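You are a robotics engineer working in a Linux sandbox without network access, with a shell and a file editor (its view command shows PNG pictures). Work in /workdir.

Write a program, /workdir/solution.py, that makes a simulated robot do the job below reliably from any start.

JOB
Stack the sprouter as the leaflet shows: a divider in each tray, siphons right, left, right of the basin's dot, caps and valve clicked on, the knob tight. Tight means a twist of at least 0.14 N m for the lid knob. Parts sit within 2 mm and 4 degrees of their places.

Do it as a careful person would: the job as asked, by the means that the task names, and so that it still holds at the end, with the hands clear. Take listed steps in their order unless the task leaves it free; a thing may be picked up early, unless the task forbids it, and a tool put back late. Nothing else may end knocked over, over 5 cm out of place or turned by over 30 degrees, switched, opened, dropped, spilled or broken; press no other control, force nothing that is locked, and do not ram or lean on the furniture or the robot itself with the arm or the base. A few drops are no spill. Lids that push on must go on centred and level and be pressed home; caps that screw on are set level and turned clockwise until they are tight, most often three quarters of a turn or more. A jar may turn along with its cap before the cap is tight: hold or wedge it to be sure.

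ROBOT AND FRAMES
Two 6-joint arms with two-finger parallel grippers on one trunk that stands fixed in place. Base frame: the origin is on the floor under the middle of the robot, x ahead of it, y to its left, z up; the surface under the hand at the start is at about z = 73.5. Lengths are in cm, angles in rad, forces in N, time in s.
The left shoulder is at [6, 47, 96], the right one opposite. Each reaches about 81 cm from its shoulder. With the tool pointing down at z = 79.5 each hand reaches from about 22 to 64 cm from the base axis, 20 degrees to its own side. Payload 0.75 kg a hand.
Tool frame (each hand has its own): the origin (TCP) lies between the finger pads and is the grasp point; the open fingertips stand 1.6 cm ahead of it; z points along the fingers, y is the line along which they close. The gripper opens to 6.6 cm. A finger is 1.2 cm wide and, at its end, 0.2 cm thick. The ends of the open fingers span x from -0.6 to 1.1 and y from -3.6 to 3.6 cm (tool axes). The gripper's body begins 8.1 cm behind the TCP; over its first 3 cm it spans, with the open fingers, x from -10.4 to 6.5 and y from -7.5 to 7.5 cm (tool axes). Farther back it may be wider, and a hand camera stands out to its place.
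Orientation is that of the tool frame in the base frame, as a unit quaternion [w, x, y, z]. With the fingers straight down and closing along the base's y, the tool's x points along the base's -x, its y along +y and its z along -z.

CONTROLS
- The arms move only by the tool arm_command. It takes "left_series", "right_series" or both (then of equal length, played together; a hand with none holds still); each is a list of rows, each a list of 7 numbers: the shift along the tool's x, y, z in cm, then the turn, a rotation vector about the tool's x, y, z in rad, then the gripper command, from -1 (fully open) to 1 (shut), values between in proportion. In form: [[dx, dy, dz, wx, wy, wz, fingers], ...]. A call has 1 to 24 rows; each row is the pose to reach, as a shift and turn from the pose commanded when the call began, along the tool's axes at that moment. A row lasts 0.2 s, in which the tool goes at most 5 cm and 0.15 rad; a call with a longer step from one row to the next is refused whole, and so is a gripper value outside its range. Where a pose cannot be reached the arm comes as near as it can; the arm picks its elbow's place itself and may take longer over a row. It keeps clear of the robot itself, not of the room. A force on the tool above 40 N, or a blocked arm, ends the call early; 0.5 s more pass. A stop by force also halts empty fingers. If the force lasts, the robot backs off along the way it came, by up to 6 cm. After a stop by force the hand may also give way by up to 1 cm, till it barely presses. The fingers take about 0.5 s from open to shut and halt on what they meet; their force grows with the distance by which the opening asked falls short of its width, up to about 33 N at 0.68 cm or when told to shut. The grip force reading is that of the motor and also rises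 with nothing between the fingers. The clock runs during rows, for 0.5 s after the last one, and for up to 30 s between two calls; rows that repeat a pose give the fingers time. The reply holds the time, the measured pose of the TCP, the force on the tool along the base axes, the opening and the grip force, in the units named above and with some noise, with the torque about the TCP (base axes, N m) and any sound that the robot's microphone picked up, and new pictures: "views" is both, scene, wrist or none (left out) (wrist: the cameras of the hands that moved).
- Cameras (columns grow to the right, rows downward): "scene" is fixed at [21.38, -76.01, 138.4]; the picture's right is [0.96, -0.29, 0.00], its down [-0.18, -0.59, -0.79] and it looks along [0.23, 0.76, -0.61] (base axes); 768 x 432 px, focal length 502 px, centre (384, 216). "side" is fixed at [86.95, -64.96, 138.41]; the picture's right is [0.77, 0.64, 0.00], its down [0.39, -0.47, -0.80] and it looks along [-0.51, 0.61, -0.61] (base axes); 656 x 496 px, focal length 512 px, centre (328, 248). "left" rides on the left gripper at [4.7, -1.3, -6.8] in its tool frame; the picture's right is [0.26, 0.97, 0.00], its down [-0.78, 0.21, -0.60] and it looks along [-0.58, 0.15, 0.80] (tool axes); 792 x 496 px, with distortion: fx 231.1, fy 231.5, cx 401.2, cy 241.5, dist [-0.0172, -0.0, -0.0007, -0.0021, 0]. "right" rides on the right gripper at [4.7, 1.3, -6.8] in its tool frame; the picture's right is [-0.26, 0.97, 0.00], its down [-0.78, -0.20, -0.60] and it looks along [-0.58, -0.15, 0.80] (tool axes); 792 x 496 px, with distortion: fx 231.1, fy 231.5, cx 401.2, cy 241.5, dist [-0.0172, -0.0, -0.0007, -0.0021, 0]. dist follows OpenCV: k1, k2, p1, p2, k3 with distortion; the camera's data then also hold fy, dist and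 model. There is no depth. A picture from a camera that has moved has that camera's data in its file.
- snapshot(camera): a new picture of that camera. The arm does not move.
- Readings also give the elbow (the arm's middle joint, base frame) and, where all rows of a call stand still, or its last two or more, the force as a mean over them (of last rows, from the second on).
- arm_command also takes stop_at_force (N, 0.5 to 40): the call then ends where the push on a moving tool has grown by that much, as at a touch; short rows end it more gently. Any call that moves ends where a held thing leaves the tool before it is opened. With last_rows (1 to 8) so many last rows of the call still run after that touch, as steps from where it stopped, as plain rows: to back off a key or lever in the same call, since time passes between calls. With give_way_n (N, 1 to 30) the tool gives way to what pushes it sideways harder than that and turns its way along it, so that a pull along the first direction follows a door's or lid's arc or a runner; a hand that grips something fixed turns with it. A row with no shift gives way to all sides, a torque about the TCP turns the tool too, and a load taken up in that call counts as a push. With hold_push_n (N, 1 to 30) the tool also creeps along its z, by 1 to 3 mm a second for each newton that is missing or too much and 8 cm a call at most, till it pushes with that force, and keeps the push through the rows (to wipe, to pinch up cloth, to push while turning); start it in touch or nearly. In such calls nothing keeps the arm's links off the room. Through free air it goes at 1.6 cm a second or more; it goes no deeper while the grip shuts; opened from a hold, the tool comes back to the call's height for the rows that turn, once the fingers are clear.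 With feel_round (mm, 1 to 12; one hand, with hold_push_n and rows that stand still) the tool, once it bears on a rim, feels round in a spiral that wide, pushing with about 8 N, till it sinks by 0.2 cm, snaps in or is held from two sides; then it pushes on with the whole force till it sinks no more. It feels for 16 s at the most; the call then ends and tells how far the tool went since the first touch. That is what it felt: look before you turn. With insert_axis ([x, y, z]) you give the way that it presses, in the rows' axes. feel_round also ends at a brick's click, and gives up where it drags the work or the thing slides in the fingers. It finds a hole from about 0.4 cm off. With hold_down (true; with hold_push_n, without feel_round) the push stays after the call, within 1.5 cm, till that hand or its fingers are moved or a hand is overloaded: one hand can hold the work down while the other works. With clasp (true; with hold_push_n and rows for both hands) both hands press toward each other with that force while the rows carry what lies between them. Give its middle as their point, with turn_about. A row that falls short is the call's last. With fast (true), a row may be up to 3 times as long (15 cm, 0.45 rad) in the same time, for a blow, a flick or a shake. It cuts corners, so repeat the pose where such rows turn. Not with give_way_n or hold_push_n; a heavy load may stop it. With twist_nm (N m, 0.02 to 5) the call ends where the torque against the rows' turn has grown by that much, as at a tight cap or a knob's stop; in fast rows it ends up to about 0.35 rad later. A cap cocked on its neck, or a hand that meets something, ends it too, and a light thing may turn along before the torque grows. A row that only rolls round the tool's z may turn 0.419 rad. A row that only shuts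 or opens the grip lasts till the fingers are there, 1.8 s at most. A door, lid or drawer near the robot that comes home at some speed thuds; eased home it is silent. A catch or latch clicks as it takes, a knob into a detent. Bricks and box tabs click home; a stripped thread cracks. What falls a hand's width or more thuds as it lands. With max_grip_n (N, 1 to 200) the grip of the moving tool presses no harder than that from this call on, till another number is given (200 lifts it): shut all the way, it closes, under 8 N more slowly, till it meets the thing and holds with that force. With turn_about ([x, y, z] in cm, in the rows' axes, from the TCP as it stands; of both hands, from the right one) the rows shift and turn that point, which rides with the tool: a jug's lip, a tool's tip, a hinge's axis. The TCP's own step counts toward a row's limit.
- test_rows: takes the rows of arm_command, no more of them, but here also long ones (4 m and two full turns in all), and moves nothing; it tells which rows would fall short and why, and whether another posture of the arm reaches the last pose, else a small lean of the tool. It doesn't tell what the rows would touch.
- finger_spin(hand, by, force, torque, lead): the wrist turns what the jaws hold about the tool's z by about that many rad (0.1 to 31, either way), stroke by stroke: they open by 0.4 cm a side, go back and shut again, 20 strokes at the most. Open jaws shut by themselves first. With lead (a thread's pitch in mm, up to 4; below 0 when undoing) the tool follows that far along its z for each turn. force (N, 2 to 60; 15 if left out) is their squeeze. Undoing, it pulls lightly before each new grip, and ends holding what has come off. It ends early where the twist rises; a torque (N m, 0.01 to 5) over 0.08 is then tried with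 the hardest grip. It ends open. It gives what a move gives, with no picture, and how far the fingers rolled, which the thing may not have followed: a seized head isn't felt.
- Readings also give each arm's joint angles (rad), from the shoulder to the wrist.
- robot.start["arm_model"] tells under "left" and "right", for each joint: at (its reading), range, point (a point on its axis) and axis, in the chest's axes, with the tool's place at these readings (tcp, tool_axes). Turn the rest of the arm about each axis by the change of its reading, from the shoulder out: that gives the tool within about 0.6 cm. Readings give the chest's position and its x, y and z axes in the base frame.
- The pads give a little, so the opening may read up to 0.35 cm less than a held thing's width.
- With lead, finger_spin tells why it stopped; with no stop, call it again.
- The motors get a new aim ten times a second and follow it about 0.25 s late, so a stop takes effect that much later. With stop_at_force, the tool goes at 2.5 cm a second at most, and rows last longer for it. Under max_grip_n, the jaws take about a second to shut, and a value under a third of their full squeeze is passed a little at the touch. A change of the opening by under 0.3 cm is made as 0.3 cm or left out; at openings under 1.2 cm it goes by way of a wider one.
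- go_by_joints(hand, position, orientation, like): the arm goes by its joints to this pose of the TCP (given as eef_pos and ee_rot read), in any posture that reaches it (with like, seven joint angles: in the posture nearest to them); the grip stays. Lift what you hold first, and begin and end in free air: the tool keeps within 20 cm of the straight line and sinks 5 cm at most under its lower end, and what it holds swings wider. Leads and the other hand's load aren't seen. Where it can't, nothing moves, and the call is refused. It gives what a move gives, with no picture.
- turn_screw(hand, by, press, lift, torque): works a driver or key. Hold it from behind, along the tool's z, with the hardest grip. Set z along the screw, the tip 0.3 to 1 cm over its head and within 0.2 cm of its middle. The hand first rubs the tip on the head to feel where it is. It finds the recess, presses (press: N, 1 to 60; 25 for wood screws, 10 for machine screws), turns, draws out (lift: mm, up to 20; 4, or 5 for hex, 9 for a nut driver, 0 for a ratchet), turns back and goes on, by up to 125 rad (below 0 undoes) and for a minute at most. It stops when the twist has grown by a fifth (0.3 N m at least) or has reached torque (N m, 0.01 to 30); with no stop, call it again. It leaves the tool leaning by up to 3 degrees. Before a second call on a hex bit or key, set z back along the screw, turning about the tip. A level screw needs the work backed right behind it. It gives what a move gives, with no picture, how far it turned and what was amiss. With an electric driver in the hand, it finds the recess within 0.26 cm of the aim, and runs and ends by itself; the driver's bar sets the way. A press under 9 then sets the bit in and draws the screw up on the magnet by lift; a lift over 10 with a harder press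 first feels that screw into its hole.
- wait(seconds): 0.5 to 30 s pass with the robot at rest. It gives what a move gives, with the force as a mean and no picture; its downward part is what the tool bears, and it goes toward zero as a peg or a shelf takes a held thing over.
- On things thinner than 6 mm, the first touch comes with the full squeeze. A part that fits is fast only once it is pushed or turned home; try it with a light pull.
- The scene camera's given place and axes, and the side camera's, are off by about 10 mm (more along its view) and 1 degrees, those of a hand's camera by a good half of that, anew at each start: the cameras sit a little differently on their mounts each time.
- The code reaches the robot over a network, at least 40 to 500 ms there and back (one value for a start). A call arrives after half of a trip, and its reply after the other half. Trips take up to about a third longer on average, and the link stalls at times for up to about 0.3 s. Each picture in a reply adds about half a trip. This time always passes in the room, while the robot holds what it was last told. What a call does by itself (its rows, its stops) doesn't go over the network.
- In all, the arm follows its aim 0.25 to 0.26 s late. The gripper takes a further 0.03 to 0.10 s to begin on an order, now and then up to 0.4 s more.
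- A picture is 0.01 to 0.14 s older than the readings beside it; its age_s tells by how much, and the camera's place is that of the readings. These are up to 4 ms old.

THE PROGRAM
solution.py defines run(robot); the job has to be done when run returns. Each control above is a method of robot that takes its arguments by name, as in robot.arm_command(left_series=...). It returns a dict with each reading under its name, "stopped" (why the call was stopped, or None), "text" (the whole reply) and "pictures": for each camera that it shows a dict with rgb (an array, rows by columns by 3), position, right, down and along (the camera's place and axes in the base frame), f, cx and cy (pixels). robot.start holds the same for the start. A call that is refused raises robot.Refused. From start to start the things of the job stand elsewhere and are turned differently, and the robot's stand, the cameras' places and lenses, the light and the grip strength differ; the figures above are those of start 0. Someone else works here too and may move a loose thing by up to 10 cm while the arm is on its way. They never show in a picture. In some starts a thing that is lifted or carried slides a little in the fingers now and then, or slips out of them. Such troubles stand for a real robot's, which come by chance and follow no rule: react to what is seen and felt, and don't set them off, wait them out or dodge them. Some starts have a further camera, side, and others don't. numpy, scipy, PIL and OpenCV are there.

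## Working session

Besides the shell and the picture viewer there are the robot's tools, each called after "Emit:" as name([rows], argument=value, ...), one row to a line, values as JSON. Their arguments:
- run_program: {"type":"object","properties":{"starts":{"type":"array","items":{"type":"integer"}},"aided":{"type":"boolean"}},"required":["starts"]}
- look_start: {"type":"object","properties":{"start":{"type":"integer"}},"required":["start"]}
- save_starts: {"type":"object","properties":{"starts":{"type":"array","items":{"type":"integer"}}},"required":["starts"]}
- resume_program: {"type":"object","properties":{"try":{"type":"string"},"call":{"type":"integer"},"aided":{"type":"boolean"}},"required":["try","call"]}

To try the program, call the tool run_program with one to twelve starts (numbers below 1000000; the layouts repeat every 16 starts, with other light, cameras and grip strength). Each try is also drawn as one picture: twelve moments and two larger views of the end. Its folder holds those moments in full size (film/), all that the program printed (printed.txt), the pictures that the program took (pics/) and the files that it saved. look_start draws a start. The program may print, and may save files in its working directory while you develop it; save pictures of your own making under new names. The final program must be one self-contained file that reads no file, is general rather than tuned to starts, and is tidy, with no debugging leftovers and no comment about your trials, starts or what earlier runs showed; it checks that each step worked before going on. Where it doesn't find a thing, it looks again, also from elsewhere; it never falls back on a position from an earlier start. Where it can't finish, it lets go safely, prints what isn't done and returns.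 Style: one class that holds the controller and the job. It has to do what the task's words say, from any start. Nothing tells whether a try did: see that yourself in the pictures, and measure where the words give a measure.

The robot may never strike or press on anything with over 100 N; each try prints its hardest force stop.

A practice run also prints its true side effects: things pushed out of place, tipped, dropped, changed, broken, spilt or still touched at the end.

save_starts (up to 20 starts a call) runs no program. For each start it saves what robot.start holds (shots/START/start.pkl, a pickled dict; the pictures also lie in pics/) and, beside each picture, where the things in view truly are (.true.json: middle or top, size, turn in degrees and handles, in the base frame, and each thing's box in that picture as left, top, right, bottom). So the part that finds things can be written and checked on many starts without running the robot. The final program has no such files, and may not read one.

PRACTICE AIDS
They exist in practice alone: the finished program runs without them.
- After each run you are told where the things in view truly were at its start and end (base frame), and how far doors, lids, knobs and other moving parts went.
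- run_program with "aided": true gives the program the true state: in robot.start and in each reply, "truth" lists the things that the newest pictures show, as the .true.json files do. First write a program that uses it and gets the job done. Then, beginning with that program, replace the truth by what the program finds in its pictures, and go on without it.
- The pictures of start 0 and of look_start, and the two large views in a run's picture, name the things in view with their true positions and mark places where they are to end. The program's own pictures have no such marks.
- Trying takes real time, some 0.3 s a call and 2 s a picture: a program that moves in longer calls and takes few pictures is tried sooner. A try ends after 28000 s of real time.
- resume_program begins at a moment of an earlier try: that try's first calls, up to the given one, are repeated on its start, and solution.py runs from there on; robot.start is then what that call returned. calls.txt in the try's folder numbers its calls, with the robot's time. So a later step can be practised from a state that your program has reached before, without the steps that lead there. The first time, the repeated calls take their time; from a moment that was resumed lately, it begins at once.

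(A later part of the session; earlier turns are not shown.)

```bash
cd /workdir && ls && wc -l src/*.py fin/*.py exp/x.py dev/*.py
```

```text
__pycache__
dev
exp
fin
pics
runs
shots
show_true.py
solution.py
src
src_old15
src_v19
start0
v
   168 src/a_head.py
   210 src/b_shapes.py
   206 src/c_see.py
   164 src/d_find.py
   209 src/e_move.py
   150 src/f_plan.py
    73 src/g_start.py
   235 src/h_handle.py
   230 src/i_job.py
     8 fin/z_run.py
    68 exp/x.py
    42 dev/base0.py
    50 dev/base1.py
     4 dev/ed.py
    13 dev/et.py
     7 dev/full.py
    80 dev/geo.py
    17 dev/grp.py
    43 dev/harness.py
    19 dev/ins.py
    26 dev/lay.py
     6 dev/lg.py
    20 dev/mont.py
     5 dev/mv.py
    59 dev/off.py
    12 dev/sl.py
    14 dev/sup.py
    22 dev/sv.py
    29 dev/t1.py
    10 dev/t10.py
    20 dev/t11.py
    23 dev/t12.py
    15 dev/t13.py
    14 dev/t14.py
    16 dev/t15.py
    11 dev/t16.py
    11 dev/t17.py
    11 dev/t18.py
     8 dev/t19.py
    55 dev/t2.py
    18 dev/t20.py
     9 dev/t21.py
    15 dev/t22.py
     6 dev/t23.py
    11 dev/t24.py
    21 dev/t25.py
    14 dev/t26.py
     8 dev/t27.py
     9 dev/t28.py
    11 dev/t29.py
    22 dev/t3.py
    19 dev/t30.py
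    24 dev/t31.py
    33 dev/t4.py
     7 dev/t5.py
    68 dev/t6.py
    12 dev/t7.py
    26 dev/t8.py
     9 dev/t9.py
     8 dev/tp.py
    20 dev/zoom.py
  2753 total
```

```bash
cd /workdir && cat src/a_head.py src/b_shapes.py src/c_see.py
```

```text
"""Stacks the tiered sprouter with two arms, guided by the hand cameras."""
from functools import lru_cache
from itertools import islice, product
from operator import itemgetter

import cv2
import numpy as np
from scipy.optimize import least_squares
from scipy.spatial.transform import Rotation

DEG = np.pi / 180
HANDS = ('left', 'right')
SIDE = {'left': 1, 'right': -1}
UP = np.array([0., 0., 1.])
inv = np.linalg.inv
norm = np.linalg.norm
first = itemgetter(0)


class Record:
    """A bundle of named values."""

    def __init__(self, **values):
        vars(self).update(values)


def rot(vector):
    return cv2.Rodrigues(np.array(vector, float))[0]


def turn_of(matrix):
    return cv2.Rodrigues(matrix[:3, :3])[0][:, 0]


def frame(place=(0, 0, 0), axes=None):
    pose = np.eye(4)
    pose[:3, 3] = place
    if axes is not None:
        pose[:3, :3] = axes
    return pose


def spun(angle, axis=2):
    """The pose that is turned about one of the axes."""
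    c, s = np.cos(angle), np.sin(angle)
    a, b = (axis + 1) % 3, (axis + 2) % 3
    pose = np.eye(4)
    pose[a, a], pose[a, b], pose[b, a], pose[b, b] = c, -s, s, c
    return pose


def pose_of(step):
    return frame(step[:3], rot(step[3:]))


def step_of(pose):
    return np.r_[pose[:3, 3], turn_of(pose)]


def carried(pose, points):
    return np.asarray(points) @ pose[:3, :3].T + pose[:3, 3]


def raised(pose, height):
    return frame((0, 0, height)) @ pose


def unit(vectors):
    return vectors / np.maximum(norm(vectors, axis=-1, keepdims=True), 1e-9)


def heading(vector):
    return np.arctan2(vector[1], vector[0])


def tilt_of(pose):
    return np.arccos(np.clip(pose[2, 2], -1, 1))


def turns(pose, count):
    return [pose @ spun(2 * np.pi * index / count) for index in range(count)]


def along(place, axis):
    """The pose of a round part with this axis; where it lies, its x points up."""
    side = unit(np.cross(axis, UP)) if abs(axis[2]) < .9 else unit(np.cross(axis, [1, 0, 0]))
    return frame(place, np.array([np.cross(side, axis), side, axis]).T)


# The arm: joint axes, link offsets (cm), the joints' working ranges and what weighs on the links (link, cm, kg).
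SHOULDER = {hand: np.array([6., 47. * SIDE[hand], 96.]) for hand in HANDS}
AXES = (2, 1, 1, 2, 1, 2)
LINKS = ((0, 0, 0), (0, 0, 0), (5.955, 0, 30), (0, 0, 20), (0, 0, 10), (0, 0, 19.98))
WORKING = np.array([[-2, 2], [-1.6, 1.17], [.45, 2.9], [-1.8, 1.8], [.25, 2.1], [-2.95, 2.95]])
MASSES = ((1, (2, 0, 20), .8), (2, (0, 0, 10), .32), (3, (0, 0, 5), .41), (4, (0, 0, 4), .11),
          (5, (-1.5, 0, -11.5), .6))
DOWN = np.diag([-1., 1., -1., 1.])
# The least moves that friction allows the joints; the shoulder alone, and the wrist's joints.
LEAST_MOVE = np.array([.003, .004, .006, .002, .002, .002])
PITCH = np.array([0, 1, 0, 0, 0, 0])
WRIST = np.array([0, 0, 0, 1, 1, 1])


def link_poses(hand, joints):
    """The poses of the six links; the last one is the tool's."""
    pose, poses = frame(SHOULDER[hand]), []
    for angle, axis, offset in zip(joints, AXES, LINKS):
        link = spun(angle, axis)
        link[:3, 3] = offset
        pose = pose @ link
        poses.append(pose)
    return poses


def tool_pose(hand, joints):
    return link_poses(hand, joints)[-1]


def joints_for(hand, pose):
    """The joint angles with the elbow up, or None where the pose is too far."""
    wrist = pose[:3, 3] - LINKS[5][2] * pose[:3, 2] - SHOULDER[hand]
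    upper, offset = np.hypot(LINKS[2][0], LINKS[2][2]), np.arctan2(LINKS[2][0], LINKS[2][2])
    fore = LINKS[3][2] + LINKS[4][2]
    cosine = (wrist @ wrist - upper ** 2 - fore ** 2) / (2 * upper * fore)
    if abs(cosine) > 1:
        return None
    bend = np.arccos(cosine)
    waist, elbow = heading(wrist), bend + offset
    shoulder = (np.arctan2(norm(wrist[:2]), wrist[2]) - offset
                - np.arctan2(fore * np.sin(bend), upper + fore * np.cos(bend)))
    rest = (spun(waist) @ spun(shoulder + elbow, 1))[:3, :3].T @ pose[:3, :3]
    return np.array([waist, shoulder, elbow, np.arctan2(rest[1, 2], rest[0, 2]),
                     np.arccos(np.clip(rest[2, 2], -1, 1)), np.arctan2(rest[2, 1], -rest[2, 0])])


def jacobian(hand, joints, point):
    """How a point of the tool (base frame) moves with each joint: 3 x 6, cm per rad."""
    return np.array([np.cross(link[:3, axis], point - link[:3, 3])
                     for link, axis in zip(link_poses(hand, joints), AXES)]).T


def weight_torques(hand, joints):
    links, torques = link_poses(hand, joints), np.zeros(6)
    axes = np.array([link[:3, axis] for link, axis in zip(links, AXES)])
    origins = np.array([link[:3, 3] for link in links])
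    for index, centre, mass in MASSES:
        arms = carried(links[index], centre) - origins
        torques[:index + 1] += .0981 * mass * (axes[:, 1] * arms[:, 0] - axes[:, 0] * arms[:, 1])[:index + 1]
    return torques


def lag_of(hand, joints, ways, push=0.):
    """How far the joints come to rest from their aims after moving these ways, with the tool pushing down."""
    torques = weight_torques(hand, joints) + push / 100 * jacobian(hand, joints, tool_pose(hand, joints)[:3, 3])[2]
    return (torques * [0, 2.8, 2.55, 10, 9, 0] - ways * (2.7 + abs(torques) * [0, 1.55, 1.2, 0, 0, 0])) / 1000


def strain_of(joints):
    """How awkward a posture is; infinite where the arm can't work in it."""
    if joints is None:
        return np.inf
    room = np.minimum(joints - WORKING[:, 0], WORKING[:, 1] - joints)
    return np.inf if room.min() < 0 else (np.maximum(1 - room / .4, 0) ** 2).sum() + .1 * joints[3] ** 2


def leaning(place, yaw=0., lean=0., towards=0.):
    """A tool pose that points down, turned by yaw, with the fingers leaning out towards a heading."""
    return frame(place) @ spun(towards) @ spun(-lean, 1) @ spun(yaw - towards) @ DOWN


def square(half, z, corner=.6):
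    """The outline of a square with rounded corners."""
    angles = (np.arange(4)[:, None] + np.linspace(0, 1, 5)).ravel() * np.pi / 2
    middles = np.repeat([[1, 1], [-1, 1], [-1, -1], [1, -1]], 5, axis=0) * (half - corner)
    return np.c_[middles + corner * np.c_[np.cos(angles), np.sin(angles)], np.full(20, z)]


def rings(*profile):
    """Points of a round body, from pairs of radius and height."""
    angles = np.arange(32) * np.pi / 16
    return np.vstack([np.c_[r * np.cos(angles), r * np.sin(angles), np.full(32, z)] for r, z in profile])


def block(xs, ys, zs):
    return np.stack(np.meshgrid(xs, ys, zs, indexing='ij'), -1).reshape(-1, 3).astype(float)


def box(outer, inner, height, floor):
    """The solids of an open square box: four walls and a floor, each as a middle and half sizes."""
    middle, half = (outer + inner) / 2, (outer - inner) / 2
    return [(s * middle, 0, 0, half, outer, height / 2) for s in (1, -1)] + [
        (0, s * middle, 0, outer, half, height / 2) for s in (1, -1)] + [
        (0, 0, (floor - height) / 2, outer, outer, floor / 2)]


def rim_edges(height):
    """The edges of a tray or the tank: the rim's outside and inside, and the outline of the walls."""
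    shoulder = square(5.806, height / 2 - .03, .52)
    return [(shoulder, 1), (square(5.497, height / 2 - .11, .25), -1),
            (np.vstack([shoulder, square(5.806, .68 - height / 2, .52)]), 1)]


def round_edges(*profile):
    """The edges of a round part: its outline, and the shoulder under its top."""
    return [(rings(*profile), 1), (rings(profile[1]), 1)]


# The parts, each about its middle. An edge is the outline of a convex set of points, with the sign of the
# step in the part's colour from outside to inside; crisp is the share of the edges that a good fit meets.
SIPHON = 2.8
KINDS = {
    'basin': Record(colour='green', size=(12.6, 12.6, 4.), crisp=.5, solids=box(6.3, 5.5, 4., .5),
                    edges=[(np.vstack([square(6.37, 1.75, .93), square(6.17, 2., .73)]), 1),
                           (square(5.49, 1.9, .2), -1)]),
    'tray': Record(colour='white', size=(11.6, 11.6, 3.6), crisp=.6, edges=rim_edges(3.6),
                   solids=box(5.8, 5.5, 3.6, .7) + [(SIPHON, 0, -.6, .4, .4, .55), (0, 5.3, 0, .5, .2, 1.3),
                                                    (0, -5.3, 0, .5, .2, 1.3)]),
    'tank': Record(colour='blue', size=(11.6, 11.6, 4.6), crisp=.6, solids=box(5.8, 5.5, 4.6, .7),
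                   edges=rim_edges(4.6)),
    'lid': Record(colour='green', size=(11.6, 11.6, 3.3), crisp=.65,
                  solids=[(0, 0, -1.25, 5.8, 5.8, .4), (0, 0, .4, 1, 1, 1.25)],
                  edges=[(np.vstack([square(5.79, -.85, .53), square(5.78, -1.14, .53)]), 1)]),
    'divider': Record(colour='green', size=(.3, 10.9, 2.2), crisp=.55, solids=[(0, 0, 0, .15, 5.45, 1.1)],
                      edges=[(block([-.15, .15], [-5.35, 5.35], [-1.03, 1.09]), 1)]),
    'cap': Record(colour='red', size=(1.6, 1.6, 2.), crisp=.55, solids=[(0, 0, 0, .75, .75, 1)],
                  edges=round_edges((.79, -.98), (.79, .825), (.6, 1.))),
    'valve': Record(colour='yellow', size=(2., 2., 2.8), crisp=.5, solids=[(0, 0, 0, .95, .95, 1.4)],
                    edges=round_edges((.995, -1.37), (.978, 1.25), (.77, 1.4))),
    'knob': Record(colour='white', size=(3.2, 3.2, 2.8), crisp=.38, solids=[(0, 0, 0, 1.5, 1.5, 1.4)],
                   edges=round_edges((1.56, 0.), (1.57, 1.15), (1.32, 1.4))),
}
# In the fingers' shade the knob may be lighter or darker than what lies behind it.
HELD_EDGES = {'knob': [(rings((1.57, 0), (1.56, 1.1), (1.25, 1.4)), 0), (rings((1.25, 1.4)), 0)]}

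COUNTS = {'basin': 1, 'tank': 1, 'tray': 3, 'lid': 1, 'divider': 3, 'cap': 3, 'valve': 1, 'knob': 1}
ROOM = 18
SURE = .25
HOLE = .25
ROUND = ('cap', 'valve', 'knob')
BOXES = ('basin', 'tray', 'tank')
LEANS = (0, 12, -12, 24, -24, 36, -36)

# How strongly a pixel shows a colour, and whether it has that colour at all.
STRENGTH = {
    'green': lambda r, g, b: 2 * g - r - b,
    'blue': lambda r, g, b: 2 * b - r - g,
    'red': lambda r, g, b: r - g,
    'yellow': lambda r, g, b: .5 * (r + g) - 1.55 * b,
    'white': lambda r, g, b: np.minimum(np.minimum(r, g), b),
    'light': lambda r, g, b: .3 * r + .6 * g + .1 * b,
    'black': lambda r, g, b: -2.5 * np.minimum((r + g + b) / 3, 130),
}
HAS_COLOUR = {
    'green': lambda r, g, b: g > 1.2 * np.maximum(r, b) + 3,
    'blue': lambda r, g, b: (b > 1.4 * g) & (b > r + 15),
    'red': lambda r, g, b: r > 1.9 * g + 15,
    'yellow': lambda r, g, b: (g > 2.1 * b + 8) & (r > g) & (r < 1.7 * g),
    'white': lambda r, g, b: (abs(b - r) < .11 * g) & (abs(2 * g - r - b) < .14 * g) & (g > 70),
    'wood': lambda r, g, b: (r > 1.05 * g) & (r < 1.6 * g) & (b < .88 * g) & (b > .48 * g) & (g > 35),
    'board': lambda r, g, b: (b - r > .11 * g) & (r > .6 * g) & (b > g) & (b < 1.35 * g) & (g > 35),
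}

# A finger in the tool frame, y counted from its pad: sections of z, x from, x to, y from, y to.
FINGER = ((1.6, -.05, .95, 0, .2), (-2, -1.3, 1.95, .1, 1.7), (-4, -2, 2.55, .2, 2.8), (-6, -2.4, 3.5, .3, 3),
          (-7, -2.4, 1, .3, 7))
# Its sharp edges, as a start, an end and a direction away from the finger.
FINGER_EDGES = (((.945, .2, 1.58), (1.566, 1.457, -1.42), (0, 1, 0)),
                ((-.035, 0, 1.58), (-1.8, .48, -3.42), (-1, 0, 0)),
                ((.1, 0, 1.58), (.8, 0, 1.58), (0, 0, 1)))
# The bracket on the gripper's back, as x and z along its outline.
BRACKET = ((-4.5, -11), (-6.3, -11), (-8.2, -10.3), (-10.2, -9.5), (-10.8, -10.6), (-11.3, -11.8), (-10, -13.5))
TIP = .45
# The x and z of the upper front edge of the platform that carries the arms.
PLATFORM = (17.3, 83.3)
FULL_OPENING = 6.6
# The plan of the table: cell size, and the x and y of each cell.
CELL = .4
PLAN = np.stack(np.meshgrid(np.arange(16, 78, CELL), np.arange(-70, 74, CELL), indexing='ij'), -1)


def usual_mount(hand):
    """Where a hand's camera sits in its tool frame, before the fingers tell better."""
    s = SIDE[hand]
    axes = np.array([[.256 * s, .967, 0], [-.775, .205 * s, -.597], [-.577, .153 * s, .802]]).T
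    return frame((4.76, -1.27 * s, -6.76), Rotation.from_matrix(axes).as_matrix())


def pixels(lens, points):
    """Where points in a camera's frame show in its picture."""
    fx, fy, cx, cy, k1, k2, p1, p2, k3 = lens
    depth = np.maximum(points[..., 2], .2)
    x, y = np.clip(points[..., 0] / depth, -30, 30), np.clip(points[..., 1] / depth, -30, 30)
    r = np.minimum(x * x + y * y, 6)
    gain = 1 + r * (k1 + r * (k2 + r * k3))
    return np.stack([(x * gain + 2 * p1 * x * y + p2 * (r + 2 * x * x)) * fx + cx,
                     (y * gain + 2 * p2 * x * y + p1 * (r + 2 * y * y)) * fy + cy], -1)


def sampled(image, places, border=cv2.BORDER_REPLICATE):
    places = np.asarray(places, np.float32)
    values = cv2.remap(image, places if places.ndim == 3 else places[None], None, cv2.INTER_LINEAR,
                       borderMode=border)
    return values if places.ndim == 3 else values[0]


def outline(points, count):
    """Samples the outline of a convex set (camera frame): places, and directions along it."""
    flat = (points[:, :2] / np.maximum(points[:, 2:], .2) * 1000).astype(np.float32)
    order = cv2.convexHull(flat, returnPoints=False)[:, 0]
    loop = points[np.r_[order, order[0]]]
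    sides = np.diff(loop, axis=0)
    lengths = norm(sides, axis=1)
    ends = np.cumsum(lengths)
    along = (np.arange(count) + .5) / count * ends[-1]
    index = np.searchsorted(ends, along)
    directions = unit(sides)[index]
    return loop[index + 1] - directions * (ends[index] - along)[:, None], directions


def corners(kind):
    return block(*np.outer(KINDS[kind].size, [-.5, .5]))


@lru_cache(None)
def hand_points(opening):
    """Points on the fingers, the gripper's body and the cameras, in the tool frame."""
    table = np.array(FINGER)[::-1]
    across = np.linspace(-2.4, 2.4, 5)
    points = [block([-2.4, 1], np.linspace(-7.5, 7.5, 11), [-7.5]), block([4, 6.5], across, [-6.5, -9]),
              block([-4, 0, 4], [-4, 0, 4], [-13, -18, -23])] + [block([x], across, [z]) for x, z in BRACKET]
    for z in np.r_[1.6:-1.5:-.4, -2:-6.1:-.8]:
        back, front, inner, outer = (np.interp(z, table[:, 0], column) for column in table.T[1:])
        section = block(np.linspace(back, front, 4), np.linspace(inner, outer, 2 + (z < -1)) + opening / 2, [z])
        points += [section, section * [1, -1, 1]]
    return np.vstack(points)


def gap_between(points, parts):
    """The least distance from the points to the solids of the parts."""
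    gap = 5.
    for part in parts:
        local = carried(inv(part.pose), points)
        local = local[(abs(local) < np.array(KINDS[part.kind].size) / 2 + gap).all(1)]
        if len(local):
            solids = np.array(KINDS[part.kind].solids)[:, None]
            beyond = abs(local - solids[..., :3]) - solids[..., 3:]
            gap = min(gap, (norm(np.maximum(beyond, 0), axis=2) + np.minimum(beyond.max(2), 0)).min())
    return gap


# Where a hand looks from to survey its side: x, y outwards and lean in degrees.
SURVEY = ((31, 42, 0), (36, 42, 15), (43, 42, 28), (43, 16, 28), (36, 16, 15), (31, 16, 0))
# Where its camera stands round the basin, where in the picture it has the basin, and the wrist's roll.
CIRCLE = ((-8, 10, 22, 0, 0), (-14, 6, 18, 0, -1.4), (-10, 30, 30, -.6, -2.4), (-16, 18, 16, .5, -.7),
          (-20, 10, 30, -.5, 1), (0, 14, 20, 0, 1.6), (4, 26, 24, .6, 2.6))
# Where the table is searched.
SWEEP = block([37, 56], np.arange(-55, 56, 22), [0])
# The leaflet's steps: a part, its place in the frame of the last tier, and the side of a tray's siphon.
STEPS = (('tray', (0, 0, 3.3), 1), ('cap', (SIPHON, 0, .05), 0), ('divider', (0, 0, -.1), 0),
         ('tray', (0, 0, 3.1), -1), ('cap', (SIPHON, 0, .05), 0), ('divider', (0, 0, -.1), 0),
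         ('tray', (0, 0, 3.1), 1), ('cap', (SIPHON, 0, .05), 0), ('divider', (0, 0, -.1), 0),
         ('tank', (0, 0, 3.6), 0), ('valve', (0, 0, .15), 0), ('lid', (0, 0, 3.45), 0), ('knob', (0, 0, 2.5), 0))
# How far over its place a part meets what it goes into or onto.
ENTRY = {'tray': .5, 'tank': .5, 'lid': .5, 'divider': 2.4, 'cap': .9, 'valve': .65, 'knob': .55}
# How far over its place it may seem to be once it has gone in.
SEATED = {'tray': .27, 'tank': .27, 'lid': .27, 'divider': .4, 'cap': .6, 'valve': .4, 'knob': .27}
# Where else, in cm, a part is tried that does not go in.
PROBES = ((0, 0, 0), (0, 0, 0), (.2, 0, 0), (0, .2, 0), (-.2, 0, 0), (0, -.2, 0))
TIERS = (*BOXES, 'lid')
CLICKING = ('cap', 'valve')
CLICK_FORCES = (10, 16, 22, 28, 33)
# The knob's place on the lid when it is tight, the twist to reach (N m) and the length of the wrist's strokes.
KNOB_HOME = (0, 0, 2.05)
TIGHT = .3
STROKE = 4.8
# How far from its shoulder a hand can stand upright over the knob.
UPRIGHT_REACH = 54
TRIES = 12


class Mishap(Exception):
    """A step did not go as planned."""


class Sprouter:
    def __init__(self, robot):
        self.robot = robot
        self.random = np.random.default_rng(0)
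        self.mount = {hand: usual_mount(hand) for hand in HANDS}
        self.errors = {hand: np.zeros(24) for hand in HANDS}
        self.gains = {hand: np.ones(3) for hand in HANDS}
        self.grip = {hand: -1. for hand in HANDS}
        self.extra_lag = {hand: np.zeros((2, 6)) for hand in HANDS}
        self.held = {hand: None for hand in HANDS}
        self.read, self.aim, self.latest, self.adrift = {}, {}, {}, set()
        self.parts, self.stack, self.lost = [], [], []
        self.heard, self.snug, self.tight = '', False, False
        self.table = 73.5
        self.top = np.ones(PLAN.shape[:2], np.float32)
        self.ground, self.foreign = 0 * self.top, 0 * self.top
        self.note(robot.start)

    # ---- Pictures ----

    def true_pose(self, hand, read, errors=None, joints=None, torques=None):
        """Where the tool really is when it is read at a pose: stand, joint offsets, sag and hand."""
        stand, offsets, sag, wrist = (self.errors[hand] if errors is None else errors).reshape(4, 6)
        joints = joints_for(hand, read) if joints is None else joints
        torques = weight_torques(hand, joints) if torques is None else torques
        pose = tool_pose(hand, joints + offsets + sag * torques) @ pose_of(wrist)
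        return frame(SHOULDER[hand]) @ pose_of(stand) @ frame(-SHOULDER[hand]) @ pose

    def make_view(self, hand, picture, read, opening):
        lens = (picture['f'], picture.get('fy', picture['f']), picture['cx'], picture['cy'],
                *picture.get('dist', [0] * 5))
        view = Record(hand=hand, rgb=picture['rgb'], lens=lens, read=read, opening=opening, load=self.load(hand),
                      sighting=None)
        self.place_view(view)
        self.latest[hand] = view
        return view

    def load(self, hand):
        """The corners of what a hand holds, in the tool frame."""
        part = self.held[hand]
        return part and carried(part.in_hand, corners(part.kind))

    def place_view(self, view):
        """Sets a view's camera pose, and the mask of what the fingers leave clear."""
        view.tool = self.true_pose(view.hand, view.read)
        view.camera = view.tool @ self.mount[view.hand]
        view.layers = {}
        view.clear = np.zeros(view.rgb.shape[:2], np.uint8)
        view.clear[2:-2, 2:-2] = 1
        sections = [block(s[1:3], np.add(s[3:], view.opening / 2), s[:1]) for s in FINGER]
        for side in (1, -1):
            for near, far in zip(sections, sections[1:]):
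                self.cover(view, carried(view.tool, np.vstack([near, far]) * [1, side, 1]))
        if view.load is not None:
            self.cover(view, carried(view.tool, view.load))

    @staticmethod
    def cover(view, points, margin=3):
        """Marks the outline of these points as hiding what lies behind."""
        places = pixels(view.lens, carried(inv(view.camera), points))
        hull = cv2.convexHull(places.round().astype(np.int32))
        cv2.fillConvexPoly(view.clear, hull, 0)
        cv2.polylines(view.clear, [hull], True, 0, 2 * margin)

    def layer(self, view, colour, mask=False):
        if (colour, mask) not in view.layers:
            image = cv2.GaussianBlur(view.rgb.astype(np.float32), (0, 0), .9 if mask else .6)
            planes = [plane * np.float32(gain) for plane, gain in zip(cv2.split(image), self.gains[view.hand])]
            view.layers[colour, mask] = (HAS_COLOUR if mask else STRENGTH)[colour](*planes).astype(np.float32)
        return view.layers[colour, mask]

    def balance(self, hand, views):
        """Sets a camera's colour gains from the brightest white that it sees."""
        colours = np.vstack([cv2.blur(view.rgb, (3, 3))[view.clear > 0][::5] for view in views])
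        colours = colours[colours.max(1) < 250]
        self.gains[hand] = 220 / np.median(colours[colours.min(1) >= np.percentile(colours.min(1), 95)], axis=0)

    # ---- Fitting edges ----

    def probes(self, view, colour, points, directions, signs, pivot, span):
        """Looks across edges (camera frame; outside lies to their left) for steps in a colour.

        Gives the steps' heights at half pixels, and how far each edge shifts with a step of the pivot.
        """
        places = pixels(view.lens, points)
        along = unit(pixels(view.lens, points + .01 * directions) - places)
        outward = np.c_[along[:, 1], -along[:, 0]]
        line = places[:, None] + outward[:, None] * np.arange(-span - 1.5, span + 1.6, .5)[:, None]
        values = sampled(self.layer(view, colour), line) * signs[:, None]
        light = sampled(self.layer(view, 'light'), line)
        clear = sampled(view.clear, line, cv2.BORDER_CONSTANT)
        broad = np.maximum(values[:, :-6] - values[:, 6:], 0)
        if not signs.any():
            colours = sampled(view.rgb, line).astype(np.float32)
            broad = norm(colours[:, :-6] - colours[:, 6:], axis=2) / 1.7
        sharp = np.maximum(values[:, 2:-4] - values[:, 4:-2], 0) + abs(light[:, 2:-4] - light[:, 4:-2])
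        steps = np.sqrt(broad * sharp) * clear[:, :-6] * clear[:, 6:]
        pull = np.c_[outward, -(outward * points[:, :2]).sum(1) / points[:, 2]] * view.lens[0] / points[:, 2:]
        pull = pull @ pivot[:3, :3]
        shifts = np.c_[pull, np.cross(carried(inv(pivot), points), pull)]
        seen = (clear[:, 2 * span + 3] > 0) & (points[:, 2] > 1.5)
        return steps[seen], shifts[seen]

    def best_step(self, steps, shifts, spread):
        """Searches the range of spread for the step that puts the most edges on steps in colour."""
        middle = steps.shape[1] // 2
        merit = np.pad(steps ** 2 / (steps ** 2 + 150) * (1 + steps / 150), ((0, 0), (1, 1))).astype(np.float32)
        starts = np.arange(len(steps)) * merit.shape[1]
        mean, root = np.zeros(6), np.diag(spread)
        for _ in range(5):
            blur = max(1., .6 * np.median(norm(shifts @ root, axis=1)))
            table = cv2.GaussianBlur(merit, (6 * int(blur) + 1, 1), blur, borderType=cv2.BORDER_CONSTANT) * blur
            tries = mean + self.random.normal(size=(1200, 6)) @ root.T
            index = np.clip((2 * tries @ shifts.T + middle + 1.5).astype(int), 0, merit.shape[1] - 1)
            scores = table.ravel()[index + starts].mean(1) * np.exp(-.01 * ((tries / spread) ** 2).sum(1))
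            best = tries[np.argsort(-scores)[:30]]
            mean, root = best.mean(0), np.linalg.cholesky(1.3 * np.cov(best.T) + np.diag((.02 * spread) ** 2))
        return mean

    @staticmethod
    def settle_step(steps, shifts, spread, moved):
        """Least squares on the nearest steps in colour. Gives the step, its covariance and each edge's merit."""
        middle, rows = steps.shape[1] // 2, np.arange(len(steps))
        offsets = (np.arange(steps.shape[1]) - middle) / 2
        peaks = np.zeros_like(steps)
        peaks[:, 1:-1] = steps[:, 1:-1] * ((steps[:, 1:-1] >= steps[:, :-2]) & (steps[:, 1:-1] > steps[:, 2:]))
        index = np.clip((peaks / (1 + (offsets / 2) ** 2)).argmax(1), 1, steps.shape[1] - 2)
        before, height, after = steps[rows, index - 1], peaks[rows, index], steps[rows, index + 1]
        misses = offsets[index] + np.clip((after - before) / (4 * (2 * height - before - after) + 1e-6), -.3, .3)
        strength = height ** 2 / (height ** 2 + 100)
        step = np.zeros(6)
        for scale in (1.5, 1, .6, .5, .5):
            merit = strength / (1 + ((misses - shifts @ step) / scale) ** 2)
            weights = merit * min(1, 40 / len(steps)) / .3 ** 2
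            information = shifts.T @ (shifts * weights[:, None]) + np.diag(spread ** -2.)
            step = np.linalg.solve(information, shifts.T @ (weights * misses) - moved / spread ** 2)
        return step, inv(information), merit

    def align(self, pose, views, colour, edges_in, spread, axes=None, search=True):
        """Moves a pose, within spread along the axes, till its edges lie on those in the pictures."""
        spread, moved = np.array(spread, float), np.zeros(6)
        axes = np.eye(3) if axes is None else axes
        found = Record(pose=pose, support=0., seen=0., covariance=np.diag(spread ** 2), merit=0.)
        for scope in (1, .3, 0, 0, 0) if search else (0, 0, 0):
            pivot = frame(pose[:3, 3], axes)
            near = min(norm(view.camera[:3, 3] - pose[:3, 3]) for view in views)
            span = int(np.clip(scope * 3 * views[0].lens[0] * (spread[:3].max() + 4 * spread[3:].max()) / near, 4, 60))
            edges = [edges_in(view, inv(view.camera) @ pose) for view in views]
            probes = [self.probes(view, colour, *edge, inv(view.camera) @ pivot, span)
                      for view, edge in zip(views, edges)]
            steps, shifts = (np.vstack(column) for column in zip(*probes))
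            if len(steps) < 8:
                return found
            if scope:
                thin = slice(None, None, 1 + len(steps) // 250)
                step = self.best_step(steps[thin], shifts[thin], spread * scope)
            else:
                step, covariance, merit = self.settle_step(steps, shifts, spread, moved)
            pose, moved = pivot @ pose_of(step) @ inv(pivot) @ pose, moved + step
        return Record(pose=pose, support=merit.mean(), merit=merit.sum(), covariance=covariance,
                      seen=len(steps) / len(edges[0][0]))

    def fit(self, kind, pose, views, spread, own_edges=None, **options):
        """Fits a part's edges to the views; flat edges show from the part's top only."""
        shape = KINDS[kind]
        count = 80 if shape.size[1] > 5 else 40

        def edges_in(_, relative):
            edges = [(points, sign) for points, sign in own_edges or shape.edges
                     if np.ptp(points[:, 2]) or points[0, 2] < inv(relative)[2, 3]]
            loops = [outline(carried(relative, points), count) for points, _ in edges]
            signs = np.repeat([sign for _, sign in edges], count)
            return (*(np.vstack(column) for column in zip(*loops)), signs)

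        return self.align(pose, views, shape.colour, edges_in, spread, **options)

    def find_mount(self, hand, views):
        """Finds the camera's place on the hand from the edges of the open fingers."""
        blend = np.percentile([view.rgb for view in views], 75, axis=0, method='nearest')
        view = Record(hand=hand, rgb=blend, lens=views[0].lens, camera=np.eye(4), layers={},
                      clear=np.ones(blend.shape[:2], np.uint8))
        points, directions, outward = [], [], []
        for side in (1, -1):
            for start, end, away in np.array(FINGER_EDGES) * [1, side, 1]:
                along = np.linspace(.05, .95, 8 + int(6 * norm(end - start)))[:, None]
                points.append(start + along * (end - start) + [0, side * views[0].opening / 2, 0])
                directions.append(unit(end - start) + 0 * along)
                outward.append(away + 0 * along)
        points, directions, outward = np.vstack(points), np.vstack(directions), np.vstack(outward)

        def edges_in(_, relative):
            places, along, away = carried(relative, points), directions @ relative[:3, :3].T, outward @ relative[:3, :3].T
            return places, along * np.sign((np.cross(away, along) * places).sum(1))[:, None], np.ones(len(places))

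        spread = [.35, .35, .8, .007, .007, .007]
        fits = [self.align(frame((0, 0, depth)) @ inv(usual_mount(hand)), [view], 'black', edges_in, spread)
                for depth in (-1, 0, 1)]
        best = max(fits, key=lambda found: found.merit)
        self.mount[hand] = inv(best.pose)
        return best.support
```

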